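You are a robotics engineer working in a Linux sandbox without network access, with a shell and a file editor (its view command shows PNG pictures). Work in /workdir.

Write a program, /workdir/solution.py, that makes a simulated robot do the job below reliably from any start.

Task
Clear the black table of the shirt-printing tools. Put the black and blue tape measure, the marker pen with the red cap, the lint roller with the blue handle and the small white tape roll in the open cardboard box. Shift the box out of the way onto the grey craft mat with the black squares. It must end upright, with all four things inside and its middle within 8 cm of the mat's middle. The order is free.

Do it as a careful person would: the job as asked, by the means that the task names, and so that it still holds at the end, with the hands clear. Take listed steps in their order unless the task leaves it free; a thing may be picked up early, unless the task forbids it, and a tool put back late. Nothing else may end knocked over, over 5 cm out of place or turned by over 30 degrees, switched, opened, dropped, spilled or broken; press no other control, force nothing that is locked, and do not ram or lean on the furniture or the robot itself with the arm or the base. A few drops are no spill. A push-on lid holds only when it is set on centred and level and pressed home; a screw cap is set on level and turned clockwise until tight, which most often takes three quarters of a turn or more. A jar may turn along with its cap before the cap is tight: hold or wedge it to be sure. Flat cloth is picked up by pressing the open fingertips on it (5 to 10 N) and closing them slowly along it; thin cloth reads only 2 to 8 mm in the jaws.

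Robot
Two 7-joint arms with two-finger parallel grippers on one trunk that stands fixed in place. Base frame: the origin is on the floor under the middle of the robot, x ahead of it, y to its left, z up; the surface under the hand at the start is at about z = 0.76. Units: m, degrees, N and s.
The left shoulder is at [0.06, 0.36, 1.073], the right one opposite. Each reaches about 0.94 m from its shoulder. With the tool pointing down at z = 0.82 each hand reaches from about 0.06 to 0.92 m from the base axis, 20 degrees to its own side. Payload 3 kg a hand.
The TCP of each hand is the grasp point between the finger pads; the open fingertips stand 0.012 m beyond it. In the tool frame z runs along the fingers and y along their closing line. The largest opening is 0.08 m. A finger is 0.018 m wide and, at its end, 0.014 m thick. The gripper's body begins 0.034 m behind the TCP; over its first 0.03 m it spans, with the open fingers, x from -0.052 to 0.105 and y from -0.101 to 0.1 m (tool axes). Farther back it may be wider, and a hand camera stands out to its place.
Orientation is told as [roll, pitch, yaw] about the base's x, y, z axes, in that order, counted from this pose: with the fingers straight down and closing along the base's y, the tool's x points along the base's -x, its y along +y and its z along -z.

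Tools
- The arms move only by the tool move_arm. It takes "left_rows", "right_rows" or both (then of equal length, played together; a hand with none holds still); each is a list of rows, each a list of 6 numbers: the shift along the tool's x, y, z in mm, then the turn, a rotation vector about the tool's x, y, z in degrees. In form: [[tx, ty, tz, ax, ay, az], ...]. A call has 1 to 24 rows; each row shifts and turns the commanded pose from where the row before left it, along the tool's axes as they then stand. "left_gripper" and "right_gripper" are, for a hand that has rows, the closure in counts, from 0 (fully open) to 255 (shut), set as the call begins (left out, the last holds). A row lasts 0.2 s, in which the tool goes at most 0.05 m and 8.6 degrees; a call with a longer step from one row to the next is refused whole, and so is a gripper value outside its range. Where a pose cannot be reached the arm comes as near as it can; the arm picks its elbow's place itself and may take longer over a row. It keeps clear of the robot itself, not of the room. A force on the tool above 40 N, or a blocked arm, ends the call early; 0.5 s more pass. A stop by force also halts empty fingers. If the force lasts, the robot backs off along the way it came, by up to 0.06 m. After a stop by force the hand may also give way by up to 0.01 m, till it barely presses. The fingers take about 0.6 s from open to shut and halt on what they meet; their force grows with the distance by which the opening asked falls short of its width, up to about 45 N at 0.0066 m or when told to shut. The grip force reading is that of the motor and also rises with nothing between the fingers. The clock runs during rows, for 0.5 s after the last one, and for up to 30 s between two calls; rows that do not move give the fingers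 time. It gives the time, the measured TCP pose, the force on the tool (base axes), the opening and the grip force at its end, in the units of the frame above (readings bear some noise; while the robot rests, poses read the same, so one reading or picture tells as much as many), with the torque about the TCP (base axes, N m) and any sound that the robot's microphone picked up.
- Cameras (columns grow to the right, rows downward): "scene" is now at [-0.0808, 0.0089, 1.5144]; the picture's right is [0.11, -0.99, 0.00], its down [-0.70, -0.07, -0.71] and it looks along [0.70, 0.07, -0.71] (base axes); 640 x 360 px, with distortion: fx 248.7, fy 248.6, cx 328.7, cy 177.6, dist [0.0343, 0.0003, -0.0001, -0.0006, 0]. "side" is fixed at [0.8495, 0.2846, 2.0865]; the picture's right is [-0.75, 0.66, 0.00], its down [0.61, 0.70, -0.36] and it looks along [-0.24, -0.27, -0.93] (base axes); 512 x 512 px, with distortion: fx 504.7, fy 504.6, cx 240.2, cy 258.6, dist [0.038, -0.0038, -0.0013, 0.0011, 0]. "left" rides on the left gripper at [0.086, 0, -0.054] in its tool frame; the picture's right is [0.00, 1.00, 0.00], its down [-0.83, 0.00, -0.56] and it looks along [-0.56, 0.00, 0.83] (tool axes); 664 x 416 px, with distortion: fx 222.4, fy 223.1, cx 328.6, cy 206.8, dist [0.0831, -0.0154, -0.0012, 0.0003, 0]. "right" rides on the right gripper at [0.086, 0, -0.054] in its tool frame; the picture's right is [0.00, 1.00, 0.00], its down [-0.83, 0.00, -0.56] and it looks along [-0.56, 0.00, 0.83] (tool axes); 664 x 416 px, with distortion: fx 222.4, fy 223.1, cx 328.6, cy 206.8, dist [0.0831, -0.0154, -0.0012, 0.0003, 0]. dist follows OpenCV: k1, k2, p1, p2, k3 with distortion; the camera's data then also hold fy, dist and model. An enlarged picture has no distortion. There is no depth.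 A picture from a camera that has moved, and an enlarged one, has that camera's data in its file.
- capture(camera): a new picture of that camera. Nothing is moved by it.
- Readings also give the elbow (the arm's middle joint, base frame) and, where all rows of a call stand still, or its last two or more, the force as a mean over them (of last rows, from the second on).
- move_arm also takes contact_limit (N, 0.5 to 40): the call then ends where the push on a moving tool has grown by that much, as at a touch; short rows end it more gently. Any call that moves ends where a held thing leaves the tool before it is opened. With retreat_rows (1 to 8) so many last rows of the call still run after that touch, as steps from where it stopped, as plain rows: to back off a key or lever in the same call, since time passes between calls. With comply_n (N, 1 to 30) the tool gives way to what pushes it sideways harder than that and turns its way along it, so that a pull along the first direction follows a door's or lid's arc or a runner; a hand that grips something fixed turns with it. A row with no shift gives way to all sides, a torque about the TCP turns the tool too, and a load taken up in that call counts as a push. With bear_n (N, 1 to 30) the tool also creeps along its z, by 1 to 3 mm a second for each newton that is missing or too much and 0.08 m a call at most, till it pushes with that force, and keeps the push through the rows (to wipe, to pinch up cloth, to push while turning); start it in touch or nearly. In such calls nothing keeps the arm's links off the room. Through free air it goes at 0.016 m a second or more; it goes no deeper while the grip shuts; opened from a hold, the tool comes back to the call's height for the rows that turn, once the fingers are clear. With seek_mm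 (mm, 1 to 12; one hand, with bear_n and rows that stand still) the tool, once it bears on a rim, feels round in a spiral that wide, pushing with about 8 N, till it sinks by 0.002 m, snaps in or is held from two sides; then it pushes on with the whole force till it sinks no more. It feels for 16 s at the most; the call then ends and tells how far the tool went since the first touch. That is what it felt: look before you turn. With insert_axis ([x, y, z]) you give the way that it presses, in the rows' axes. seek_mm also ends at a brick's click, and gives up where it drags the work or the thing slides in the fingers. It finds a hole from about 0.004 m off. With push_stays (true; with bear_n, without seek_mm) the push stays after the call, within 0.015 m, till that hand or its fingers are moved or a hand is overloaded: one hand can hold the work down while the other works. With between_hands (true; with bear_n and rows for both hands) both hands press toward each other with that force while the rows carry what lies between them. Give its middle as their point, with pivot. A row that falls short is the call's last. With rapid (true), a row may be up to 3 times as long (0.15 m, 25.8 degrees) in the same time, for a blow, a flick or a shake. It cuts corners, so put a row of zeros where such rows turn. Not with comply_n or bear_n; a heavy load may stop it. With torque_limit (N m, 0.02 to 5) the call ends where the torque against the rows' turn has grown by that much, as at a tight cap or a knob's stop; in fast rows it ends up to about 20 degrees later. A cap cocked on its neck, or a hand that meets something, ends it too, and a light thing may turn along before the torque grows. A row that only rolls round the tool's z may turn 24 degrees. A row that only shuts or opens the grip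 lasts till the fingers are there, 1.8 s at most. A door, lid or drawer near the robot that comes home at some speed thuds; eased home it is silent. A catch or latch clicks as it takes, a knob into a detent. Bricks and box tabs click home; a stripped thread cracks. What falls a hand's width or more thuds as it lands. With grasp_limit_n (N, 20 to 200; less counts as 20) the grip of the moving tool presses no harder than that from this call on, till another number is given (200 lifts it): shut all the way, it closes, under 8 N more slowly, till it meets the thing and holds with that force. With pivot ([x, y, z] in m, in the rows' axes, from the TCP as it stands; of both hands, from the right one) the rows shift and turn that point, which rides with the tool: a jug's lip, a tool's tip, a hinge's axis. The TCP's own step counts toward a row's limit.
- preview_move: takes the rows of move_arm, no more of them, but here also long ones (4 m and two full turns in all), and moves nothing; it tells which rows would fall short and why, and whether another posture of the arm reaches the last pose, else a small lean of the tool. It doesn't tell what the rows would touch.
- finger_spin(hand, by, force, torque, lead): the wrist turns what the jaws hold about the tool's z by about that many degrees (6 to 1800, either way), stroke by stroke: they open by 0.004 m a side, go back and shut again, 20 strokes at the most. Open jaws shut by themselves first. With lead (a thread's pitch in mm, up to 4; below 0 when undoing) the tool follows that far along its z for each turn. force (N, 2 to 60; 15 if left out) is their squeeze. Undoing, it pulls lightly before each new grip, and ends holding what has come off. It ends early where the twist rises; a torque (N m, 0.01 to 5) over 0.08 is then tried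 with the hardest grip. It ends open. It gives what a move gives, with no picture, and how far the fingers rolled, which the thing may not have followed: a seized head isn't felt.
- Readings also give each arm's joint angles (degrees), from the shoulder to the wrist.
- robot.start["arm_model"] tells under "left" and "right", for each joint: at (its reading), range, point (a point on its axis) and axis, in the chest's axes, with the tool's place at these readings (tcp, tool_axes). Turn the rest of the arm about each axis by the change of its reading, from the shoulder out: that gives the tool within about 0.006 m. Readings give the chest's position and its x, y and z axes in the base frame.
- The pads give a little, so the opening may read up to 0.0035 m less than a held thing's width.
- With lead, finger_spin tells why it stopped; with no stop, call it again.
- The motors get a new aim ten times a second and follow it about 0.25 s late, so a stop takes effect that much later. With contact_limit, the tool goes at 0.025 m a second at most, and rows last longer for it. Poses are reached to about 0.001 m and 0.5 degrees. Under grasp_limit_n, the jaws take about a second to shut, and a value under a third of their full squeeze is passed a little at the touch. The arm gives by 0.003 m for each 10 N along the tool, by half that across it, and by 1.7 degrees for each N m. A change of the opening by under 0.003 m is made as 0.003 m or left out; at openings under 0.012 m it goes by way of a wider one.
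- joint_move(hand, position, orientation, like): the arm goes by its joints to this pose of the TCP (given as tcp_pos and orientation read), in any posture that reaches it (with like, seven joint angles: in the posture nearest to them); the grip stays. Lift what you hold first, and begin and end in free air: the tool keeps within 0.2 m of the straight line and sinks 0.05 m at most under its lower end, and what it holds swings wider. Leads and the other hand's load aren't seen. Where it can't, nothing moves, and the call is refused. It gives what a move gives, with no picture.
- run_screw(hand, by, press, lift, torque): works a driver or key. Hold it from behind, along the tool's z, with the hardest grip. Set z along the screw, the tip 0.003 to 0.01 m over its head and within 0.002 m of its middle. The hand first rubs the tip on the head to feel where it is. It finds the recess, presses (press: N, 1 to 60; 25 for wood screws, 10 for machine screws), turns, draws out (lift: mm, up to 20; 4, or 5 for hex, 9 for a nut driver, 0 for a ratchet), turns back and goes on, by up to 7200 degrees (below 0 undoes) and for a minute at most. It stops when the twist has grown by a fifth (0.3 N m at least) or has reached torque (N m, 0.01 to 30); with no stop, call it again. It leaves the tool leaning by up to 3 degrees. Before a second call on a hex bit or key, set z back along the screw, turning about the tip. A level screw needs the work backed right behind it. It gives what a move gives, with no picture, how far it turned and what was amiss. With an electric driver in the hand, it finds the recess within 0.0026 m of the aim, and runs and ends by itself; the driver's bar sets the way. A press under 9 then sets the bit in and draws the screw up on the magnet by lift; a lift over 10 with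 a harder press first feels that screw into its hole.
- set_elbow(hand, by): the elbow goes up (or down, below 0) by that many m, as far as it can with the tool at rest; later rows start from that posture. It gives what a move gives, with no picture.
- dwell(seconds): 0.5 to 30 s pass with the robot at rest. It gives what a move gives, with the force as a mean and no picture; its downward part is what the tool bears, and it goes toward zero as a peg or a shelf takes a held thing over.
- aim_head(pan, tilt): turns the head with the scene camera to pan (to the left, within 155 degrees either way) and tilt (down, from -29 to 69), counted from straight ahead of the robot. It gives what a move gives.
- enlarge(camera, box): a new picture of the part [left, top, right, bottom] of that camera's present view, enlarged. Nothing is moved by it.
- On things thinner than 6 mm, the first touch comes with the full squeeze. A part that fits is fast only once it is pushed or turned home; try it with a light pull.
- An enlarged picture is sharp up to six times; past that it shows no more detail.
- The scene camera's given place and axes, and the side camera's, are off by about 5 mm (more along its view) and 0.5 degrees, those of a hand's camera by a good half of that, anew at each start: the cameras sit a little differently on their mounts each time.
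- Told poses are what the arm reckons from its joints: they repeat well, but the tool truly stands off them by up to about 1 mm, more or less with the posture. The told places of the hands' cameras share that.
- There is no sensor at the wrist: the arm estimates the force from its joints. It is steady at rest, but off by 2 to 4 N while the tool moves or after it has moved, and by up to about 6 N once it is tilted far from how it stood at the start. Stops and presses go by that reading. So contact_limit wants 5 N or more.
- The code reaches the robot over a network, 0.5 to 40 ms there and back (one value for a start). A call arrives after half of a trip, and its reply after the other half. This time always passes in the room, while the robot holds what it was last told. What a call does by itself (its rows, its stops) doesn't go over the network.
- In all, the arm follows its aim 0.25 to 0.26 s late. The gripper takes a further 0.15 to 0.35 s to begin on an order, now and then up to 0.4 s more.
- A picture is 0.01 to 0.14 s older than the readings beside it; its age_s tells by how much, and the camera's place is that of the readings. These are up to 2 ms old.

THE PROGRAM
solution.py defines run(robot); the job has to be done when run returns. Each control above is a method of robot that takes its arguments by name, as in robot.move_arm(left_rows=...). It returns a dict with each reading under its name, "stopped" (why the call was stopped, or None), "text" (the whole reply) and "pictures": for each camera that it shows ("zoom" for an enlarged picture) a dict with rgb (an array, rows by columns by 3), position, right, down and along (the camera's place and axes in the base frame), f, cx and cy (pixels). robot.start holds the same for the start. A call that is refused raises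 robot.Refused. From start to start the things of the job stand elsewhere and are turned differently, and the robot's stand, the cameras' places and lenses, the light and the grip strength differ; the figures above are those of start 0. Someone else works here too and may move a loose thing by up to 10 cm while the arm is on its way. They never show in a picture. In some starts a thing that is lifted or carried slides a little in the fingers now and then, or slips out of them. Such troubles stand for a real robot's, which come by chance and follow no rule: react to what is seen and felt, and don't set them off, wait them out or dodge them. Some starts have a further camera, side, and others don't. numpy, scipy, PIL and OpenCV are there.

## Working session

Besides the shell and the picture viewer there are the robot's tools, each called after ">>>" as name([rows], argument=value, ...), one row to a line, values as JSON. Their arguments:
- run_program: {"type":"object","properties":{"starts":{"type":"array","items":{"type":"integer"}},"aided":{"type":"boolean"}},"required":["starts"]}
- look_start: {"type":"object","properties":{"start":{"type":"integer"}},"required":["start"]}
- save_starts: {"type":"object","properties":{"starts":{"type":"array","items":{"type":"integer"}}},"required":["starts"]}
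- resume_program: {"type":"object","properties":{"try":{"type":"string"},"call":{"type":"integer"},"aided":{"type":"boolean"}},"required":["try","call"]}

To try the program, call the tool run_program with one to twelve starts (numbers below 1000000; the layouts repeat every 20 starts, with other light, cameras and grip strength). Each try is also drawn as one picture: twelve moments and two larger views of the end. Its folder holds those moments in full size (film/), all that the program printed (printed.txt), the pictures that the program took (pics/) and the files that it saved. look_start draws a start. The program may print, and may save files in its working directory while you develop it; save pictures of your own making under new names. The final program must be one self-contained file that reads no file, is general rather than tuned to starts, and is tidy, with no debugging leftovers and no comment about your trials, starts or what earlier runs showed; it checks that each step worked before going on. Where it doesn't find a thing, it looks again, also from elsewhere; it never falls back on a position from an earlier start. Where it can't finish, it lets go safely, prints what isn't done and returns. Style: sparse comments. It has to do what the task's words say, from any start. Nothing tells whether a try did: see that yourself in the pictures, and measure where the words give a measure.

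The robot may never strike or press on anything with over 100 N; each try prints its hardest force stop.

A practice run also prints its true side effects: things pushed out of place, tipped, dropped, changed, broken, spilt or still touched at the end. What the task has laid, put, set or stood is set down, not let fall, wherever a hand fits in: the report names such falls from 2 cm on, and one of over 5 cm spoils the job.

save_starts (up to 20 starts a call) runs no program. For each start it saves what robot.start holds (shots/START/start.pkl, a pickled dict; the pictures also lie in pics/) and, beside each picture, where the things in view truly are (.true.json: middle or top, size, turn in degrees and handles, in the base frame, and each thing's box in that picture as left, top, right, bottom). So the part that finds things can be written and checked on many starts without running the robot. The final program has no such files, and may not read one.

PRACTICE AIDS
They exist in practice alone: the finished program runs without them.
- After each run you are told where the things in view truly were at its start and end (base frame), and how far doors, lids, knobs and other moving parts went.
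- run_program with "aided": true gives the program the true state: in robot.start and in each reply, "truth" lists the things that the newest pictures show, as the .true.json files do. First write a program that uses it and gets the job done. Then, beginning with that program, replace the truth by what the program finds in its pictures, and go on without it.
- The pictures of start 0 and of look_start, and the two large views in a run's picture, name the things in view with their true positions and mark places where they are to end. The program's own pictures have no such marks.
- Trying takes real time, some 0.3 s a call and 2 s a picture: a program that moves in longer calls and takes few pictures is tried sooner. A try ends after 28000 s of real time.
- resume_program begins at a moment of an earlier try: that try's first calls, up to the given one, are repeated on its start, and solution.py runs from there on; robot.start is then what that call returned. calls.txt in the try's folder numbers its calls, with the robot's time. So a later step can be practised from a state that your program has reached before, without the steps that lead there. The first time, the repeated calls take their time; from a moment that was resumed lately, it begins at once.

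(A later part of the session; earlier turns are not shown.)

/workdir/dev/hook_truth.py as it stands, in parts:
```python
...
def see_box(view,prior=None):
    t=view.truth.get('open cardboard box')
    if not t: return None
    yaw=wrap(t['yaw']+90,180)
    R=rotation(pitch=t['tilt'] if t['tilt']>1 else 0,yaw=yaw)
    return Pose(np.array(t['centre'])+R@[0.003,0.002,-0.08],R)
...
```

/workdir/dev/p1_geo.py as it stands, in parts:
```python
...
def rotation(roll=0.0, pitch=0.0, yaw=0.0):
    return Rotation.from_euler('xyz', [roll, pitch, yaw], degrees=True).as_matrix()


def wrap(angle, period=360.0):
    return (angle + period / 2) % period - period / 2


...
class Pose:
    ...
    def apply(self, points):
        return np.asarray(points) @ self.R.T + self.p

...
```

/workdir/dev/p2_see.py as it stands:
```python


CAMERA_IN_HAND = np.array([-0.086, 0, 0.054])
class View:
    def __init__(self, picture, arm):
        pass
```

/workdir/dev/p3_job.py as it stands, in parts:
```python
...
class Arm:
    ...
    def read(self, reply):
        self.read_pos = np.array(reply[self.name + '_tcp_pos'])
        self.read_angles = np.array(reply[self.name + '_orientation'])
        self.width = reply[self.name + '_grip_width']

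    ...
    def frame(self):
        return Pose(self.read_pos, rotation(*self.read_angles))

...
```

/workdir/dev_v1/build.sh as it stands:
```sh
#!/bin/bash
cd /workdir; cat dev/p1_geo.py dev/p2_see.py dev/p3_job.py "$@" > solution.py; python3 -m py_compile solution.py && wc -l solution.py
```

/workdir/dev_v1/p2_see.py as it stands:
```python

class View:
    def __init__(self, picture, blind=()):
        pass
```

```bash
cd /workdir; cat runs/011_start1/pics/$(ls runs/011_start1/pics | grep left.json | sed -n 3p); echo; python3 -c "
import pickle
s=pickle.load(open('shots/0/start.pkl','rb'))
for k,v in s['pictures']['left'].items(): print(k,type(v),getattr(v,'shape',v))
"
cat > dev/data.py <<'EOF'
import json,glob,os,cv2,numpy as np,types,sys
def module(extra=''):
    src=''.join(open('/workdir/dev/'+f).read() for f in ('p1_geo.py','p2_see.py','p3_job.py'))+extra
    open('/tmp/sol_mod%d.py'%os.getpid(),'w').write(src); sys.path.insert(0,'/tmp')
    import importlib; return importlib.import_module('sol_mod%d'%os.getpid())
def picture(png):
    d=json.load(open(png[:-4]+'.json')); d['rgb']=cv2.imread(png)[:,:,::-1].copy(); return d
def shots(pattern='runs/0*_start*'):
    for run in sorted(glob.glob('/workdir/'+pattern)):
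        if not os.path.exists(run+'/log.json'): continue
        log=json.load(open(run+'/log.json'))
        pics=[p for p in sorted(glob.glob(run+'/pics/*.png'),key=lambda p:int(os.path.basename(p).split('_')[0])) if not os.path.basename(p).startswith('000_')]
        for i,(e,p) in enumerate(zip(log,pics)):
            e['png']=p; e['id']=run.split('/')[-1].replace('_start','s')+'#%d'%i; e.setdefault('who','old'); yield e
def arm_of(S,e):
    a=types.SimpleNamespace(width=e['width'],frame=S.Pose(e['tcp'],S.rotation(*e['rpy'])),load=None,name=e['hand'])
    if e['load'] and e['width']>0.008: a.load=types.SimpleNamespace(name=e['load'][0],pose=S.Pose(e['load'][1],np.array(e['load'][2])))
    return a
def view_of(S,e): return S.View(picture(e['png']),arm_of(S,e))
def true_box(S,e):
    t=e['truth'].get('open cardboard box')
    if not t: return None
    R=S.rotation(pitch=t['tilt'] if t['tilt']>1 else 0,yaw=S.wrap(t['yaw']+90,180))
    return S.Pose(np.array(t['centre'])+R@[0.003,0.002,-0.08],R)
EOF
python3 - <<'EOF'
import sys; sys.path.insert(0,'/workdir/dev')
from data import *
import collections
L=list(shots()); print(len(L), collections.Counter(e['who'] for e in L))
# odd attitudes
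for e in L:
    for n in ('tape measure','white tape roll'):
        t=e['truth'].get(n)
        if t and t['tilt']>20 and not (e['load'] and e['load'][0]==n): print(e['id'],e['who'],n,t['centre'],t['yaw'],t['tilt'],t['foot_top_z'])
EOF
```

```text
{"position": [0.541, 0.1607, 1.1701], "right": [-0.0026, -1.0, 0.0018], "down": [-0.9409, 0.003, 0.3388], "along": [-0.3388, -0.0008, -0.9409], "f": 222.4, "cx": 328.6, "cy": 206.8, "fy": 223.1, "dist": [0.0831, -0.0154, -0.0012, 0.0003, 0], "model": "radial", "age_s": 0.036}
position <class 'numpy.ndarray'> (3,)
right <class 'numpy.ndarray'> (3,)
down <class 'numpy.ndarray'> (3,)
along <class 'numpy.ndarray'> (3,)
f <class 'float'> 222.4
cx <class 'float'> 328.6
cy <class 'float'> 206.8
fy <class 'float'> 223.1
dist <class 'numpy.ndarray'> (5,)
model <class 'str'> radial
age_s <class 'float'> 0.037
rgb <class 'numpy.ndarray'> (416, 664, 3)
556 Counter({'old': 225, 'sight_grasp<pick': 115, 'stow<load_next': 111, 'look_over<find_box': 43, 'take_box<bring_box': 22, 'find_mat<<module>': 20, 'look_over<survey': 20})
```

```bash
cd /workdir; cat > dev/p2_see.py <<'EOF'


# ---------------------------------------------------------------- seeing

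CAMERA_IN_HAND = np.array([-0.086, 0, 0.054])


class View:
    """A hand camera's picture, without distortion."""

    def __init__(self, picture, arm):
        self.camera = Pose(picture['position'], np.column_stack([picture[key] for key in ('right', 'down', 'along')]))
        self.lens = np.array([[picture['f'], 0, picture['cx']], [0, picture['fy'], picture['cy']], [0, 0, 1]])
        distortion = np.array(picture['dist'], float)
        self.rgb = cv2.undistort(picture['rgb'].astype(np.float32), self.lens, distortion)
        self.clear = cv2.undistort(np.ones(self.rgb.shape[:2], np.float32), self.lens, distortion) > 0.99

    def project(self, points):
        rays = (np.asarray(points) - self.camera.p) @ self.camera.R @ self.lens.T
        return rays[..., :2] / np.maximum(rays[..., 2:], 0.004)
EOF
cat > dev/t_overlay.py <<'EOF'
import sys; sys.path.insert(0,'/workdir/dev')
from data import *
S=module()
L=[e for e in shots('runs/011_start8')]
out=[]
for e in L:
    if len(out)<4 and not any(abs(e['width']-o[0])<0.008 for o in out):
        v=view_of(S,e); a=arm_of(S,e); w=e['width']
        im=cv2.resize(np.clip(v.rgb*1.3,0,255).astype(np.uint8)[200:,:,::-1],None,fx=2.4,fy=2.4,interpolation=cv2.INTER_CUBIC)
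        for s in (-1,1):
          for part in ([(0,-0.012),(0.014,-0.012),(0,0.008),(0.027,0.008)],[(0.004,0.008),(0.027,0.008),(0.004,0.036),(0.045,0.036)]):
            P=[[x*(0.009 if z<0.02 else 0.012),s*(w/2+o),z] for o,z in part for x in (-1,1)]
            q=(v.project(a.frame.apply(P))+0.5-[0,200])*2.4
            cv2.polylines(im,[cv2.convexHull(np.int32(q))],True,(0,0,255),1)
        out.append((w,im))
print([o[0] for o in out])
cv2.imwrite('/workdir/pics/m.png',np.vstack([o[1] for o in out]))
EOF
python3 dev/t_overlay.py
```

```text
[0.08, 0.0699, 0.0491, 0.0158]
```

View /workdir/pics/m.png

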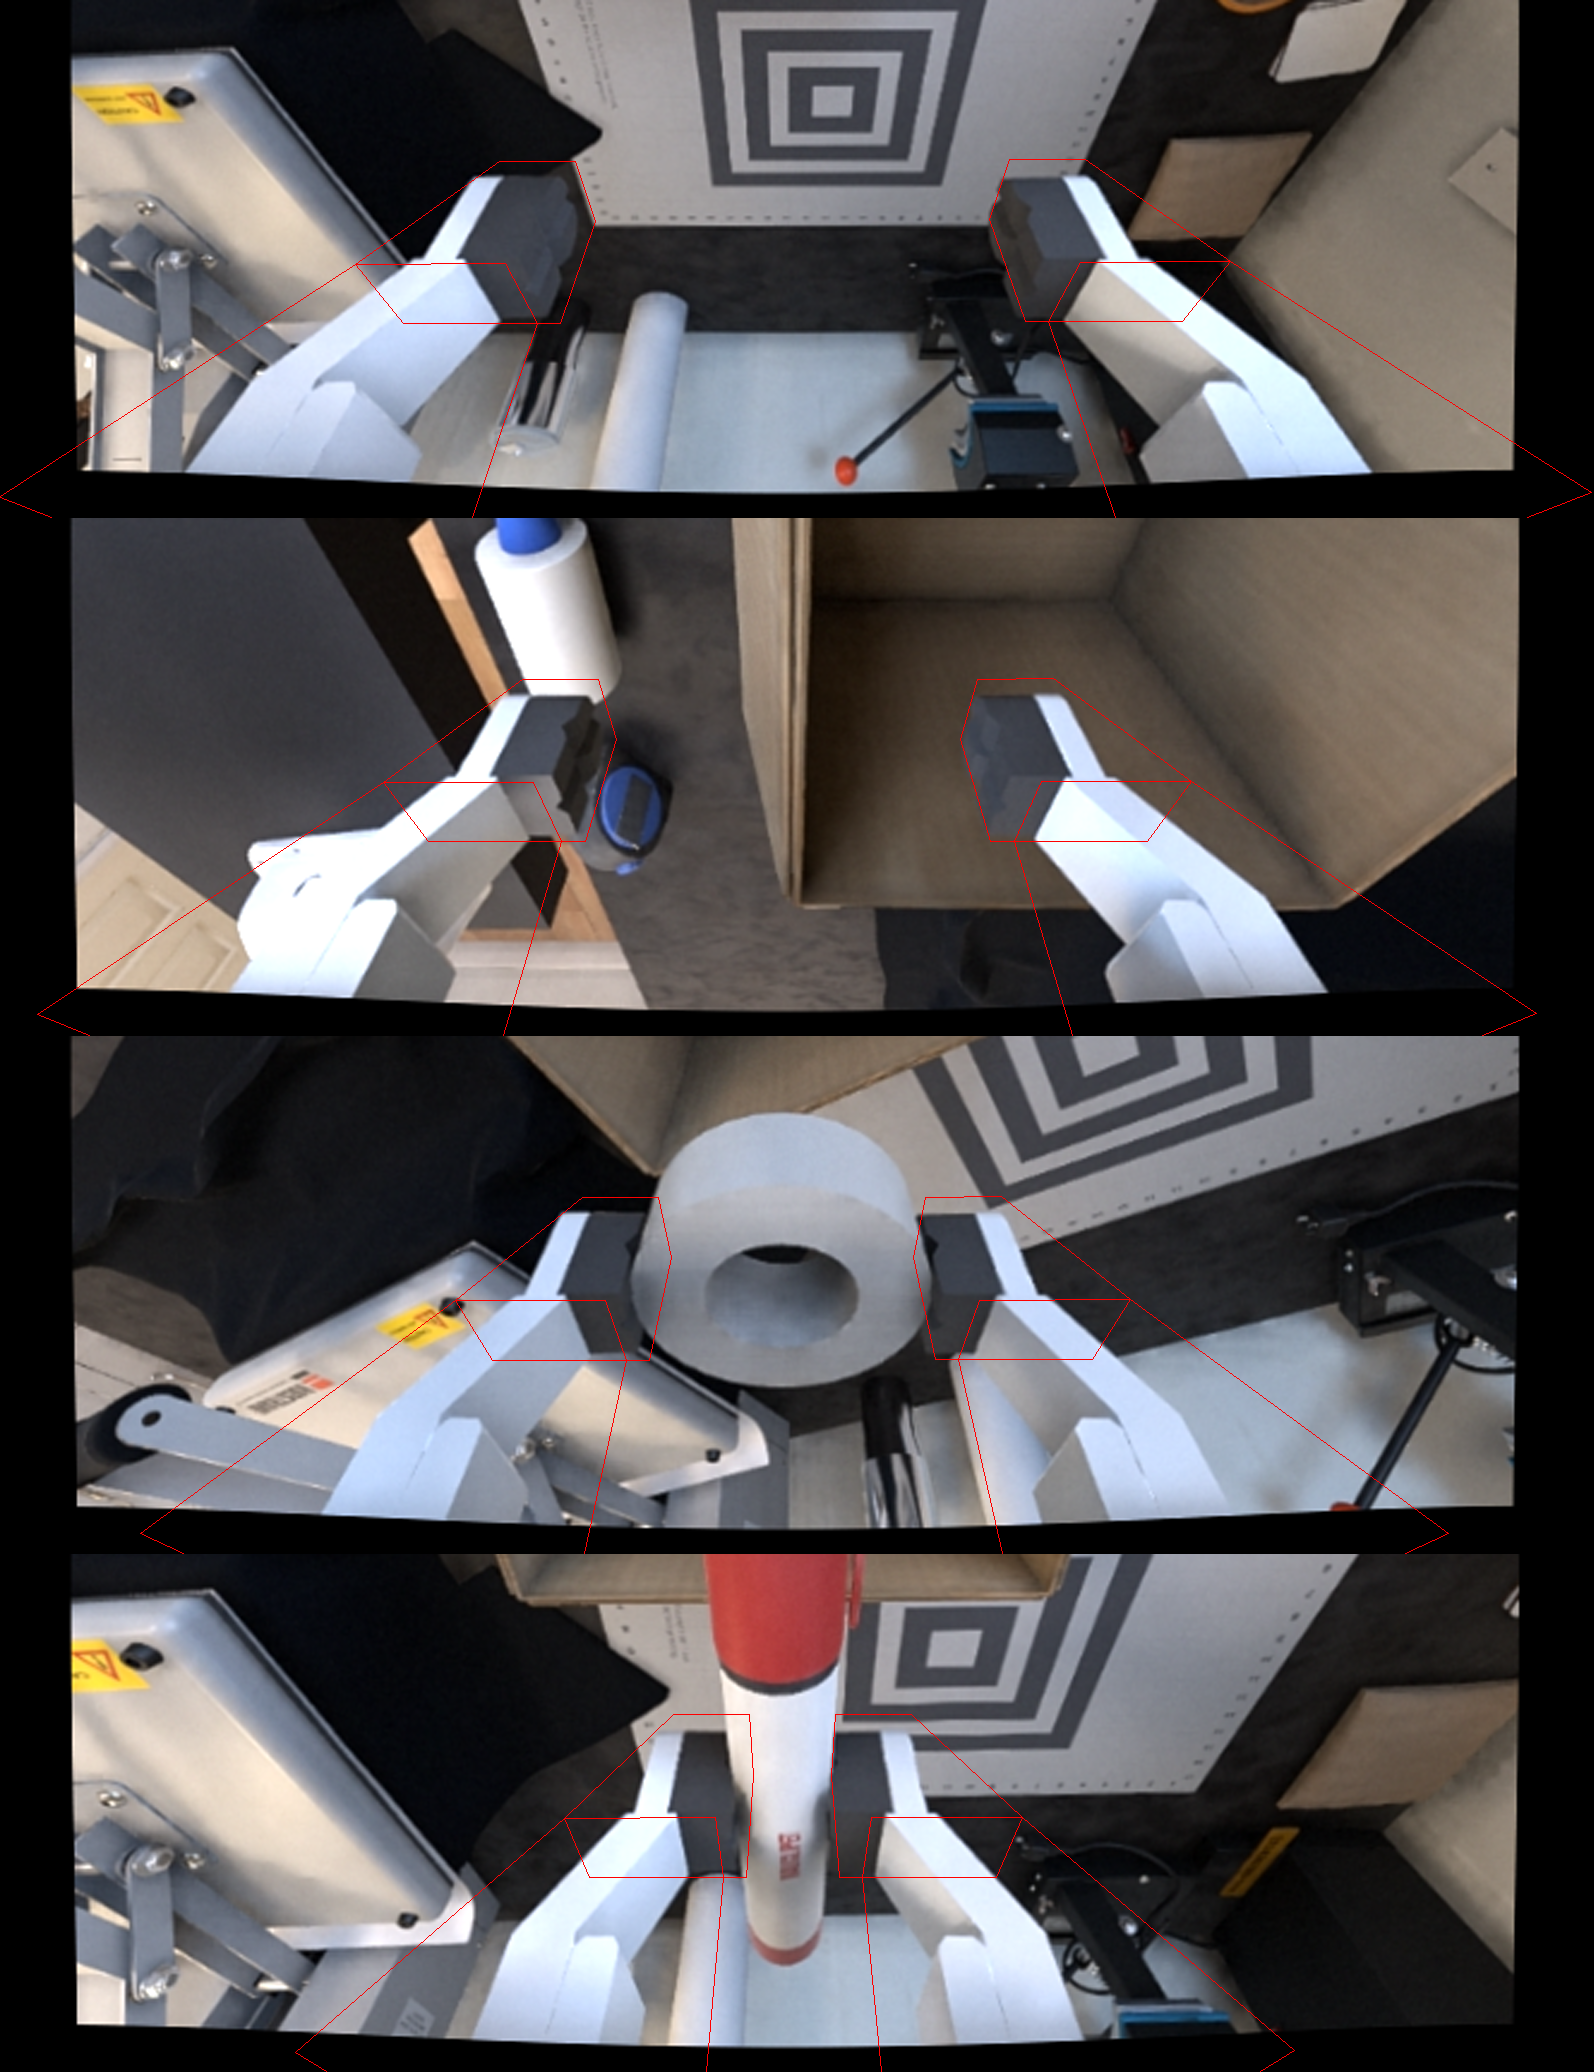

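```bash
cd /workdir && cat dev/p1_geo.py
```

```text
"""Packs four tools into the cardboard box and shifts the box onto the craft mat.

The empty box is first lifted off whatever it rests on and set down where the hands
reach into it. It is loaded there and then carried to the middle of the mat.
"""
import collections
import itertools

import cv2
import numpy as np
from scipy.optimize import least_squares, minimize
from scipy.spatial.transform import Rotation

TABLE = 0.76
BOX_HEIGHT = 0.16
RIM = TABLE + BOX_HEIGHT
FLOOR = TABLE + 0.007
# Half sizes, across and along the box.
BOX_INNER = np.array([0.091, 0.121])
BOX_WALL = np.array([0.095, 0.125])
BOX_RIM = np.array([0.0985, 0.128])
BOX_FLAPS = np.array([0.117, 0.146])
MAT_HALF = np.array([0.232, 0.311])

TOOL_DOWN = np.diag([-1.0, 1.0, -1.0])
FULL_OPENING = 0.08
TRAVEL_Z = 1.01
BOX_VIEW_Z = 1.07

RING, MARKER, ROLLER, MEASURE = 'white tape roll', 'marker pen', 'lint roller', 'tape measure'
ORDER = [RING, MARKER, ROLLER, MEASURE]
CORNERS = np.array([[1, 1], [-1, 1], [-1, -1], [1, -1]])


class GiveUp(Exception):
    pass


def rotation(roll=0.0, pitch=0.0, yaw=0.0):
    return Rotation.from_euler('xyz', [roll, pitch, yaw], degrees=True).as_matrix()


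def wrap(angle, period=360.0):
    return (angle + period / 2) % period - period / 2


def heading(vector):
    return float(np.degrees(np.arctan2(vector[1], vector[0])))


def at_height(point, z):
    return np.array([point[0], point[1], z])


def flat_distance(a, b):
    return float(np.hypot(a[0] - b[0], a[1] - b[1]))


class Pose:
    def __init__(self, position, axes):
        self.p, self.R = np.array(position, float), axes

    @classmethod
    def level(cls, position, yaw):
        return cls(position, rotation(yaw=yaw))

    @property
    def yaw(self):
        return heading(self.R[:, 0])

    @property
    def tilt(self):
        return float(np.degrees(np.arccos(min(self.R[2, 2], 1))))

    def apply(self, points):
        return np.asarray(points) @ self.R.T + self.p

    def inverse(self):
        return Pose(-self.R.T @ self.p, self.R.T)

    def __matmul__(self, other):
        return Pose(self.apply(other.p), self.R @ other.R)

    def backed_to(self, z):
        """This pose, shifted along its own upright axis to that height."""
        return Pose(self.p + self.R[:, 2] * (z - self.p[2]) / self.R[2, 2], self.R)


# ---------------------------------------------------------------- room for the hand

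# Spheres (x, y, z, radius) that fill each thing.
SPHERES = {
    RING: np.array([[0.016 * np.cos(a), 0.016 * np.sin(a), 0, 0.009] for a in np.arange(10) * np.pi / 5]),
    MARKER: np.array([[x, 0, 0, 0.009] for x in np.linspace(-0.059, 0.059, 11)]),
    ROLLER: np.array([[x, 0, 0, 0.026] for x in np.linspace(0.03, 0.082, 5)]
                     + [[x, y, 0, 0.003] for x in (0.009, 0.105) for y in (-0.023, 0.023)]
                     + [[x, 0, 0, 0.013] for x in np.linspace(-0.085, 0.0, 7)] + [[-0.099, 0, 0, 0.0105]]),
    MEASURE: np.array([[x, 0, z, 0.016] for x in (-0.02, 0, 0.02) for z in (-0.0175, 0, 0.0175)]),
}


def columns(name, pose, side=1):
    """Upright columns (x, y, z, radius) round a thing; z is their top, or with side -1 their foot."""
    radii = SPHERES[name][:, 3]
    return np.column_stack([pose.apply(SPHERES[name][:, :3]) + np.outer(side * radii, [0, 0, 1]), radii])


def hand_columns(opening):
    """Columns (x, y, foot, radius) of the upright hand about its TCP; the camera is towards -x."""
    body = [[0, y, 0.034, 0.021] for y in np.linspace(-0.08, 0.08, 11)]
    body += [[0.011 * sx, 0.096 * sy, 0.034, 0.006] for sx, sy in CORNERS]
    block = [[0.047, y, 0.036, 0.006] for y in (-0.01, 0.01)] + [[0.033, 0, 0.036, 0.017]]
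    camera = [[-0.102, y, 0.045, 0.006] for y in (-0.007, 0.007)] + [[-0.086, 0, 0.034, 0.016], [-0.05, 0, 0.06, 0.015]]
    wrist = [[0, 0, 0.1, 0.045], [0, 0.06, 0.1, 0.035]]
    fingers = [[0, s * (opening / 2 + out), foot, radius] for s in (-1, 1)
               for out, foot, radius in ((0.006, -0.012, 0.0095), (0.015, 0.008, 0.012))]
    return np.array(body + block + camera + wrist + fingers)


def outline(half, z, count):
    corners = CORNERS * half
    sides = [np.linspace(a, b, count, endpoint=False) for a, b in zip(corners, np.roll(corners, 1, 0))]
    return np.column_stack([np.vstack(sides), np.full(4 * count, z)])


def box_columns(box):
    """Columns along the walls and the flaps that hang outside them."""
    points = np.vstack([outline(BOX_WALL, BOX_HEIGHT, 24), outline(BOX_FLAPS - 0.006, BOX_HEIGHT - 0.04, 24)])
    return np.column_stack([box.apply(points), np.full(len(points), 0.007)])


def gaps(moving, frame, obstacles):
    """The level and the upright gap between each column lowered to this frame and each standing one."""
    fixed, feet = np.vstack(obstacles), frame.apply(moving[:, :3])
    beside = np.hypot(feet[:, :1] - fixed[:, 0], feet[:, 1:2] - fixed[:, 1]) - moving[:, 3:] - fixed[:, 3]
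    return beside, feet[:, 2:] - fixed[:, 2]


def clearance(moving, frame, obstacles):
    """The least gap to the standing columns; below 0 they overlap."""
    return float(np.maximum(*gaps(moving, frame, obstacles)).min()) if obstacles else np.inf


def propped_height(moving, frame, obstacles):
    """How far above this frame the standing columns stop the lowered ones."""
    if not obstacles:
        return 0.0
    beside, above = gaps(moving, frame, obstacles)
    return float(np.max(-above[beside < 0], initial=0))


def gap_beside_box(middle, obstacles):
    """The least gap between standing columns and the walls of a box that stands square at this place."""
    if not obstacles:
        return np.inf
    fixed = np.vstack(obstacles)
    return float(((np.abs(fixed[:, :2] - middle) - BOX_WALL).max(1) - fixed[:, 3]).min())


class Room:
    """Where in the box the TCP may be, for these columns turned by this angle."""

    def __init__(self, moving, angle):
        xy = moving[:, :2] @ rotation(yaw=angle)[:2, :2].T
        low = -BOX_INNER - (xy - moving[:, 3:]).min(0)
        high = BOX_INNER - (xy + moving[:, 3:]).max(0)
        self.middle, self.play = (low + high) / 2, (high - low) / 2

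    def spot(self, share):
        return self.middle + np.array(share) * np.maximum(self.play - 0.002, 0)


Hold = collections.namedtuple('Hold', 'yaw ahead up width cost')
Grasp = collections.namedtuple('Grasp', 'arm frame angles width opening gap cost')
Place = collections.namedtuple('Place', 'angle yaw room spot usual')


def holds(name, pose):
    """Ways to take a thing as it lies, such that it then fits into the box with the hand."""
    flips = (0, 180)
    if name == MARKER:
        return [Hold(pose.yaw + flip, ahead, 0.006, 0.017, abs(ahead - 0.015))
                for flip in flips for ahead in (0.015, 0.005, 0.03, 0.045)]
    if name == ROLLER:
        return [Hold(pose.yaw, 0.012, 0, 0.052, 0), Hold(pose.yaw + 180, -0.012, 0, 0.052, 0.02)]
    if name == RING and abs(pose.R[2, 2]) > 0.7:
        return [Hold(yaw, 0, 0.007, 0.05, 0) for yaw in range(-180, 180, 15)]
    if name == RING:
        return [Hold(heading(pose.R[:, 2]) + 90 + flip, 0, 0.012, 0.018, 0) for flip in flips]
    if abs(pose.R[2, 1]) < 0.7:
        return [Hold(heading(pose.R[:, 1]) + 90 + flip, ahead, 0.012, 0.032, abs(ahead + 0.01))
                for flip in flips for ahead in (-0.01, 0.0)]
    return [Hold(heading(pose.R[:, 2]) + 90 + flip, 0, 0.003, 0.067, 0) for flip in flips]
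```

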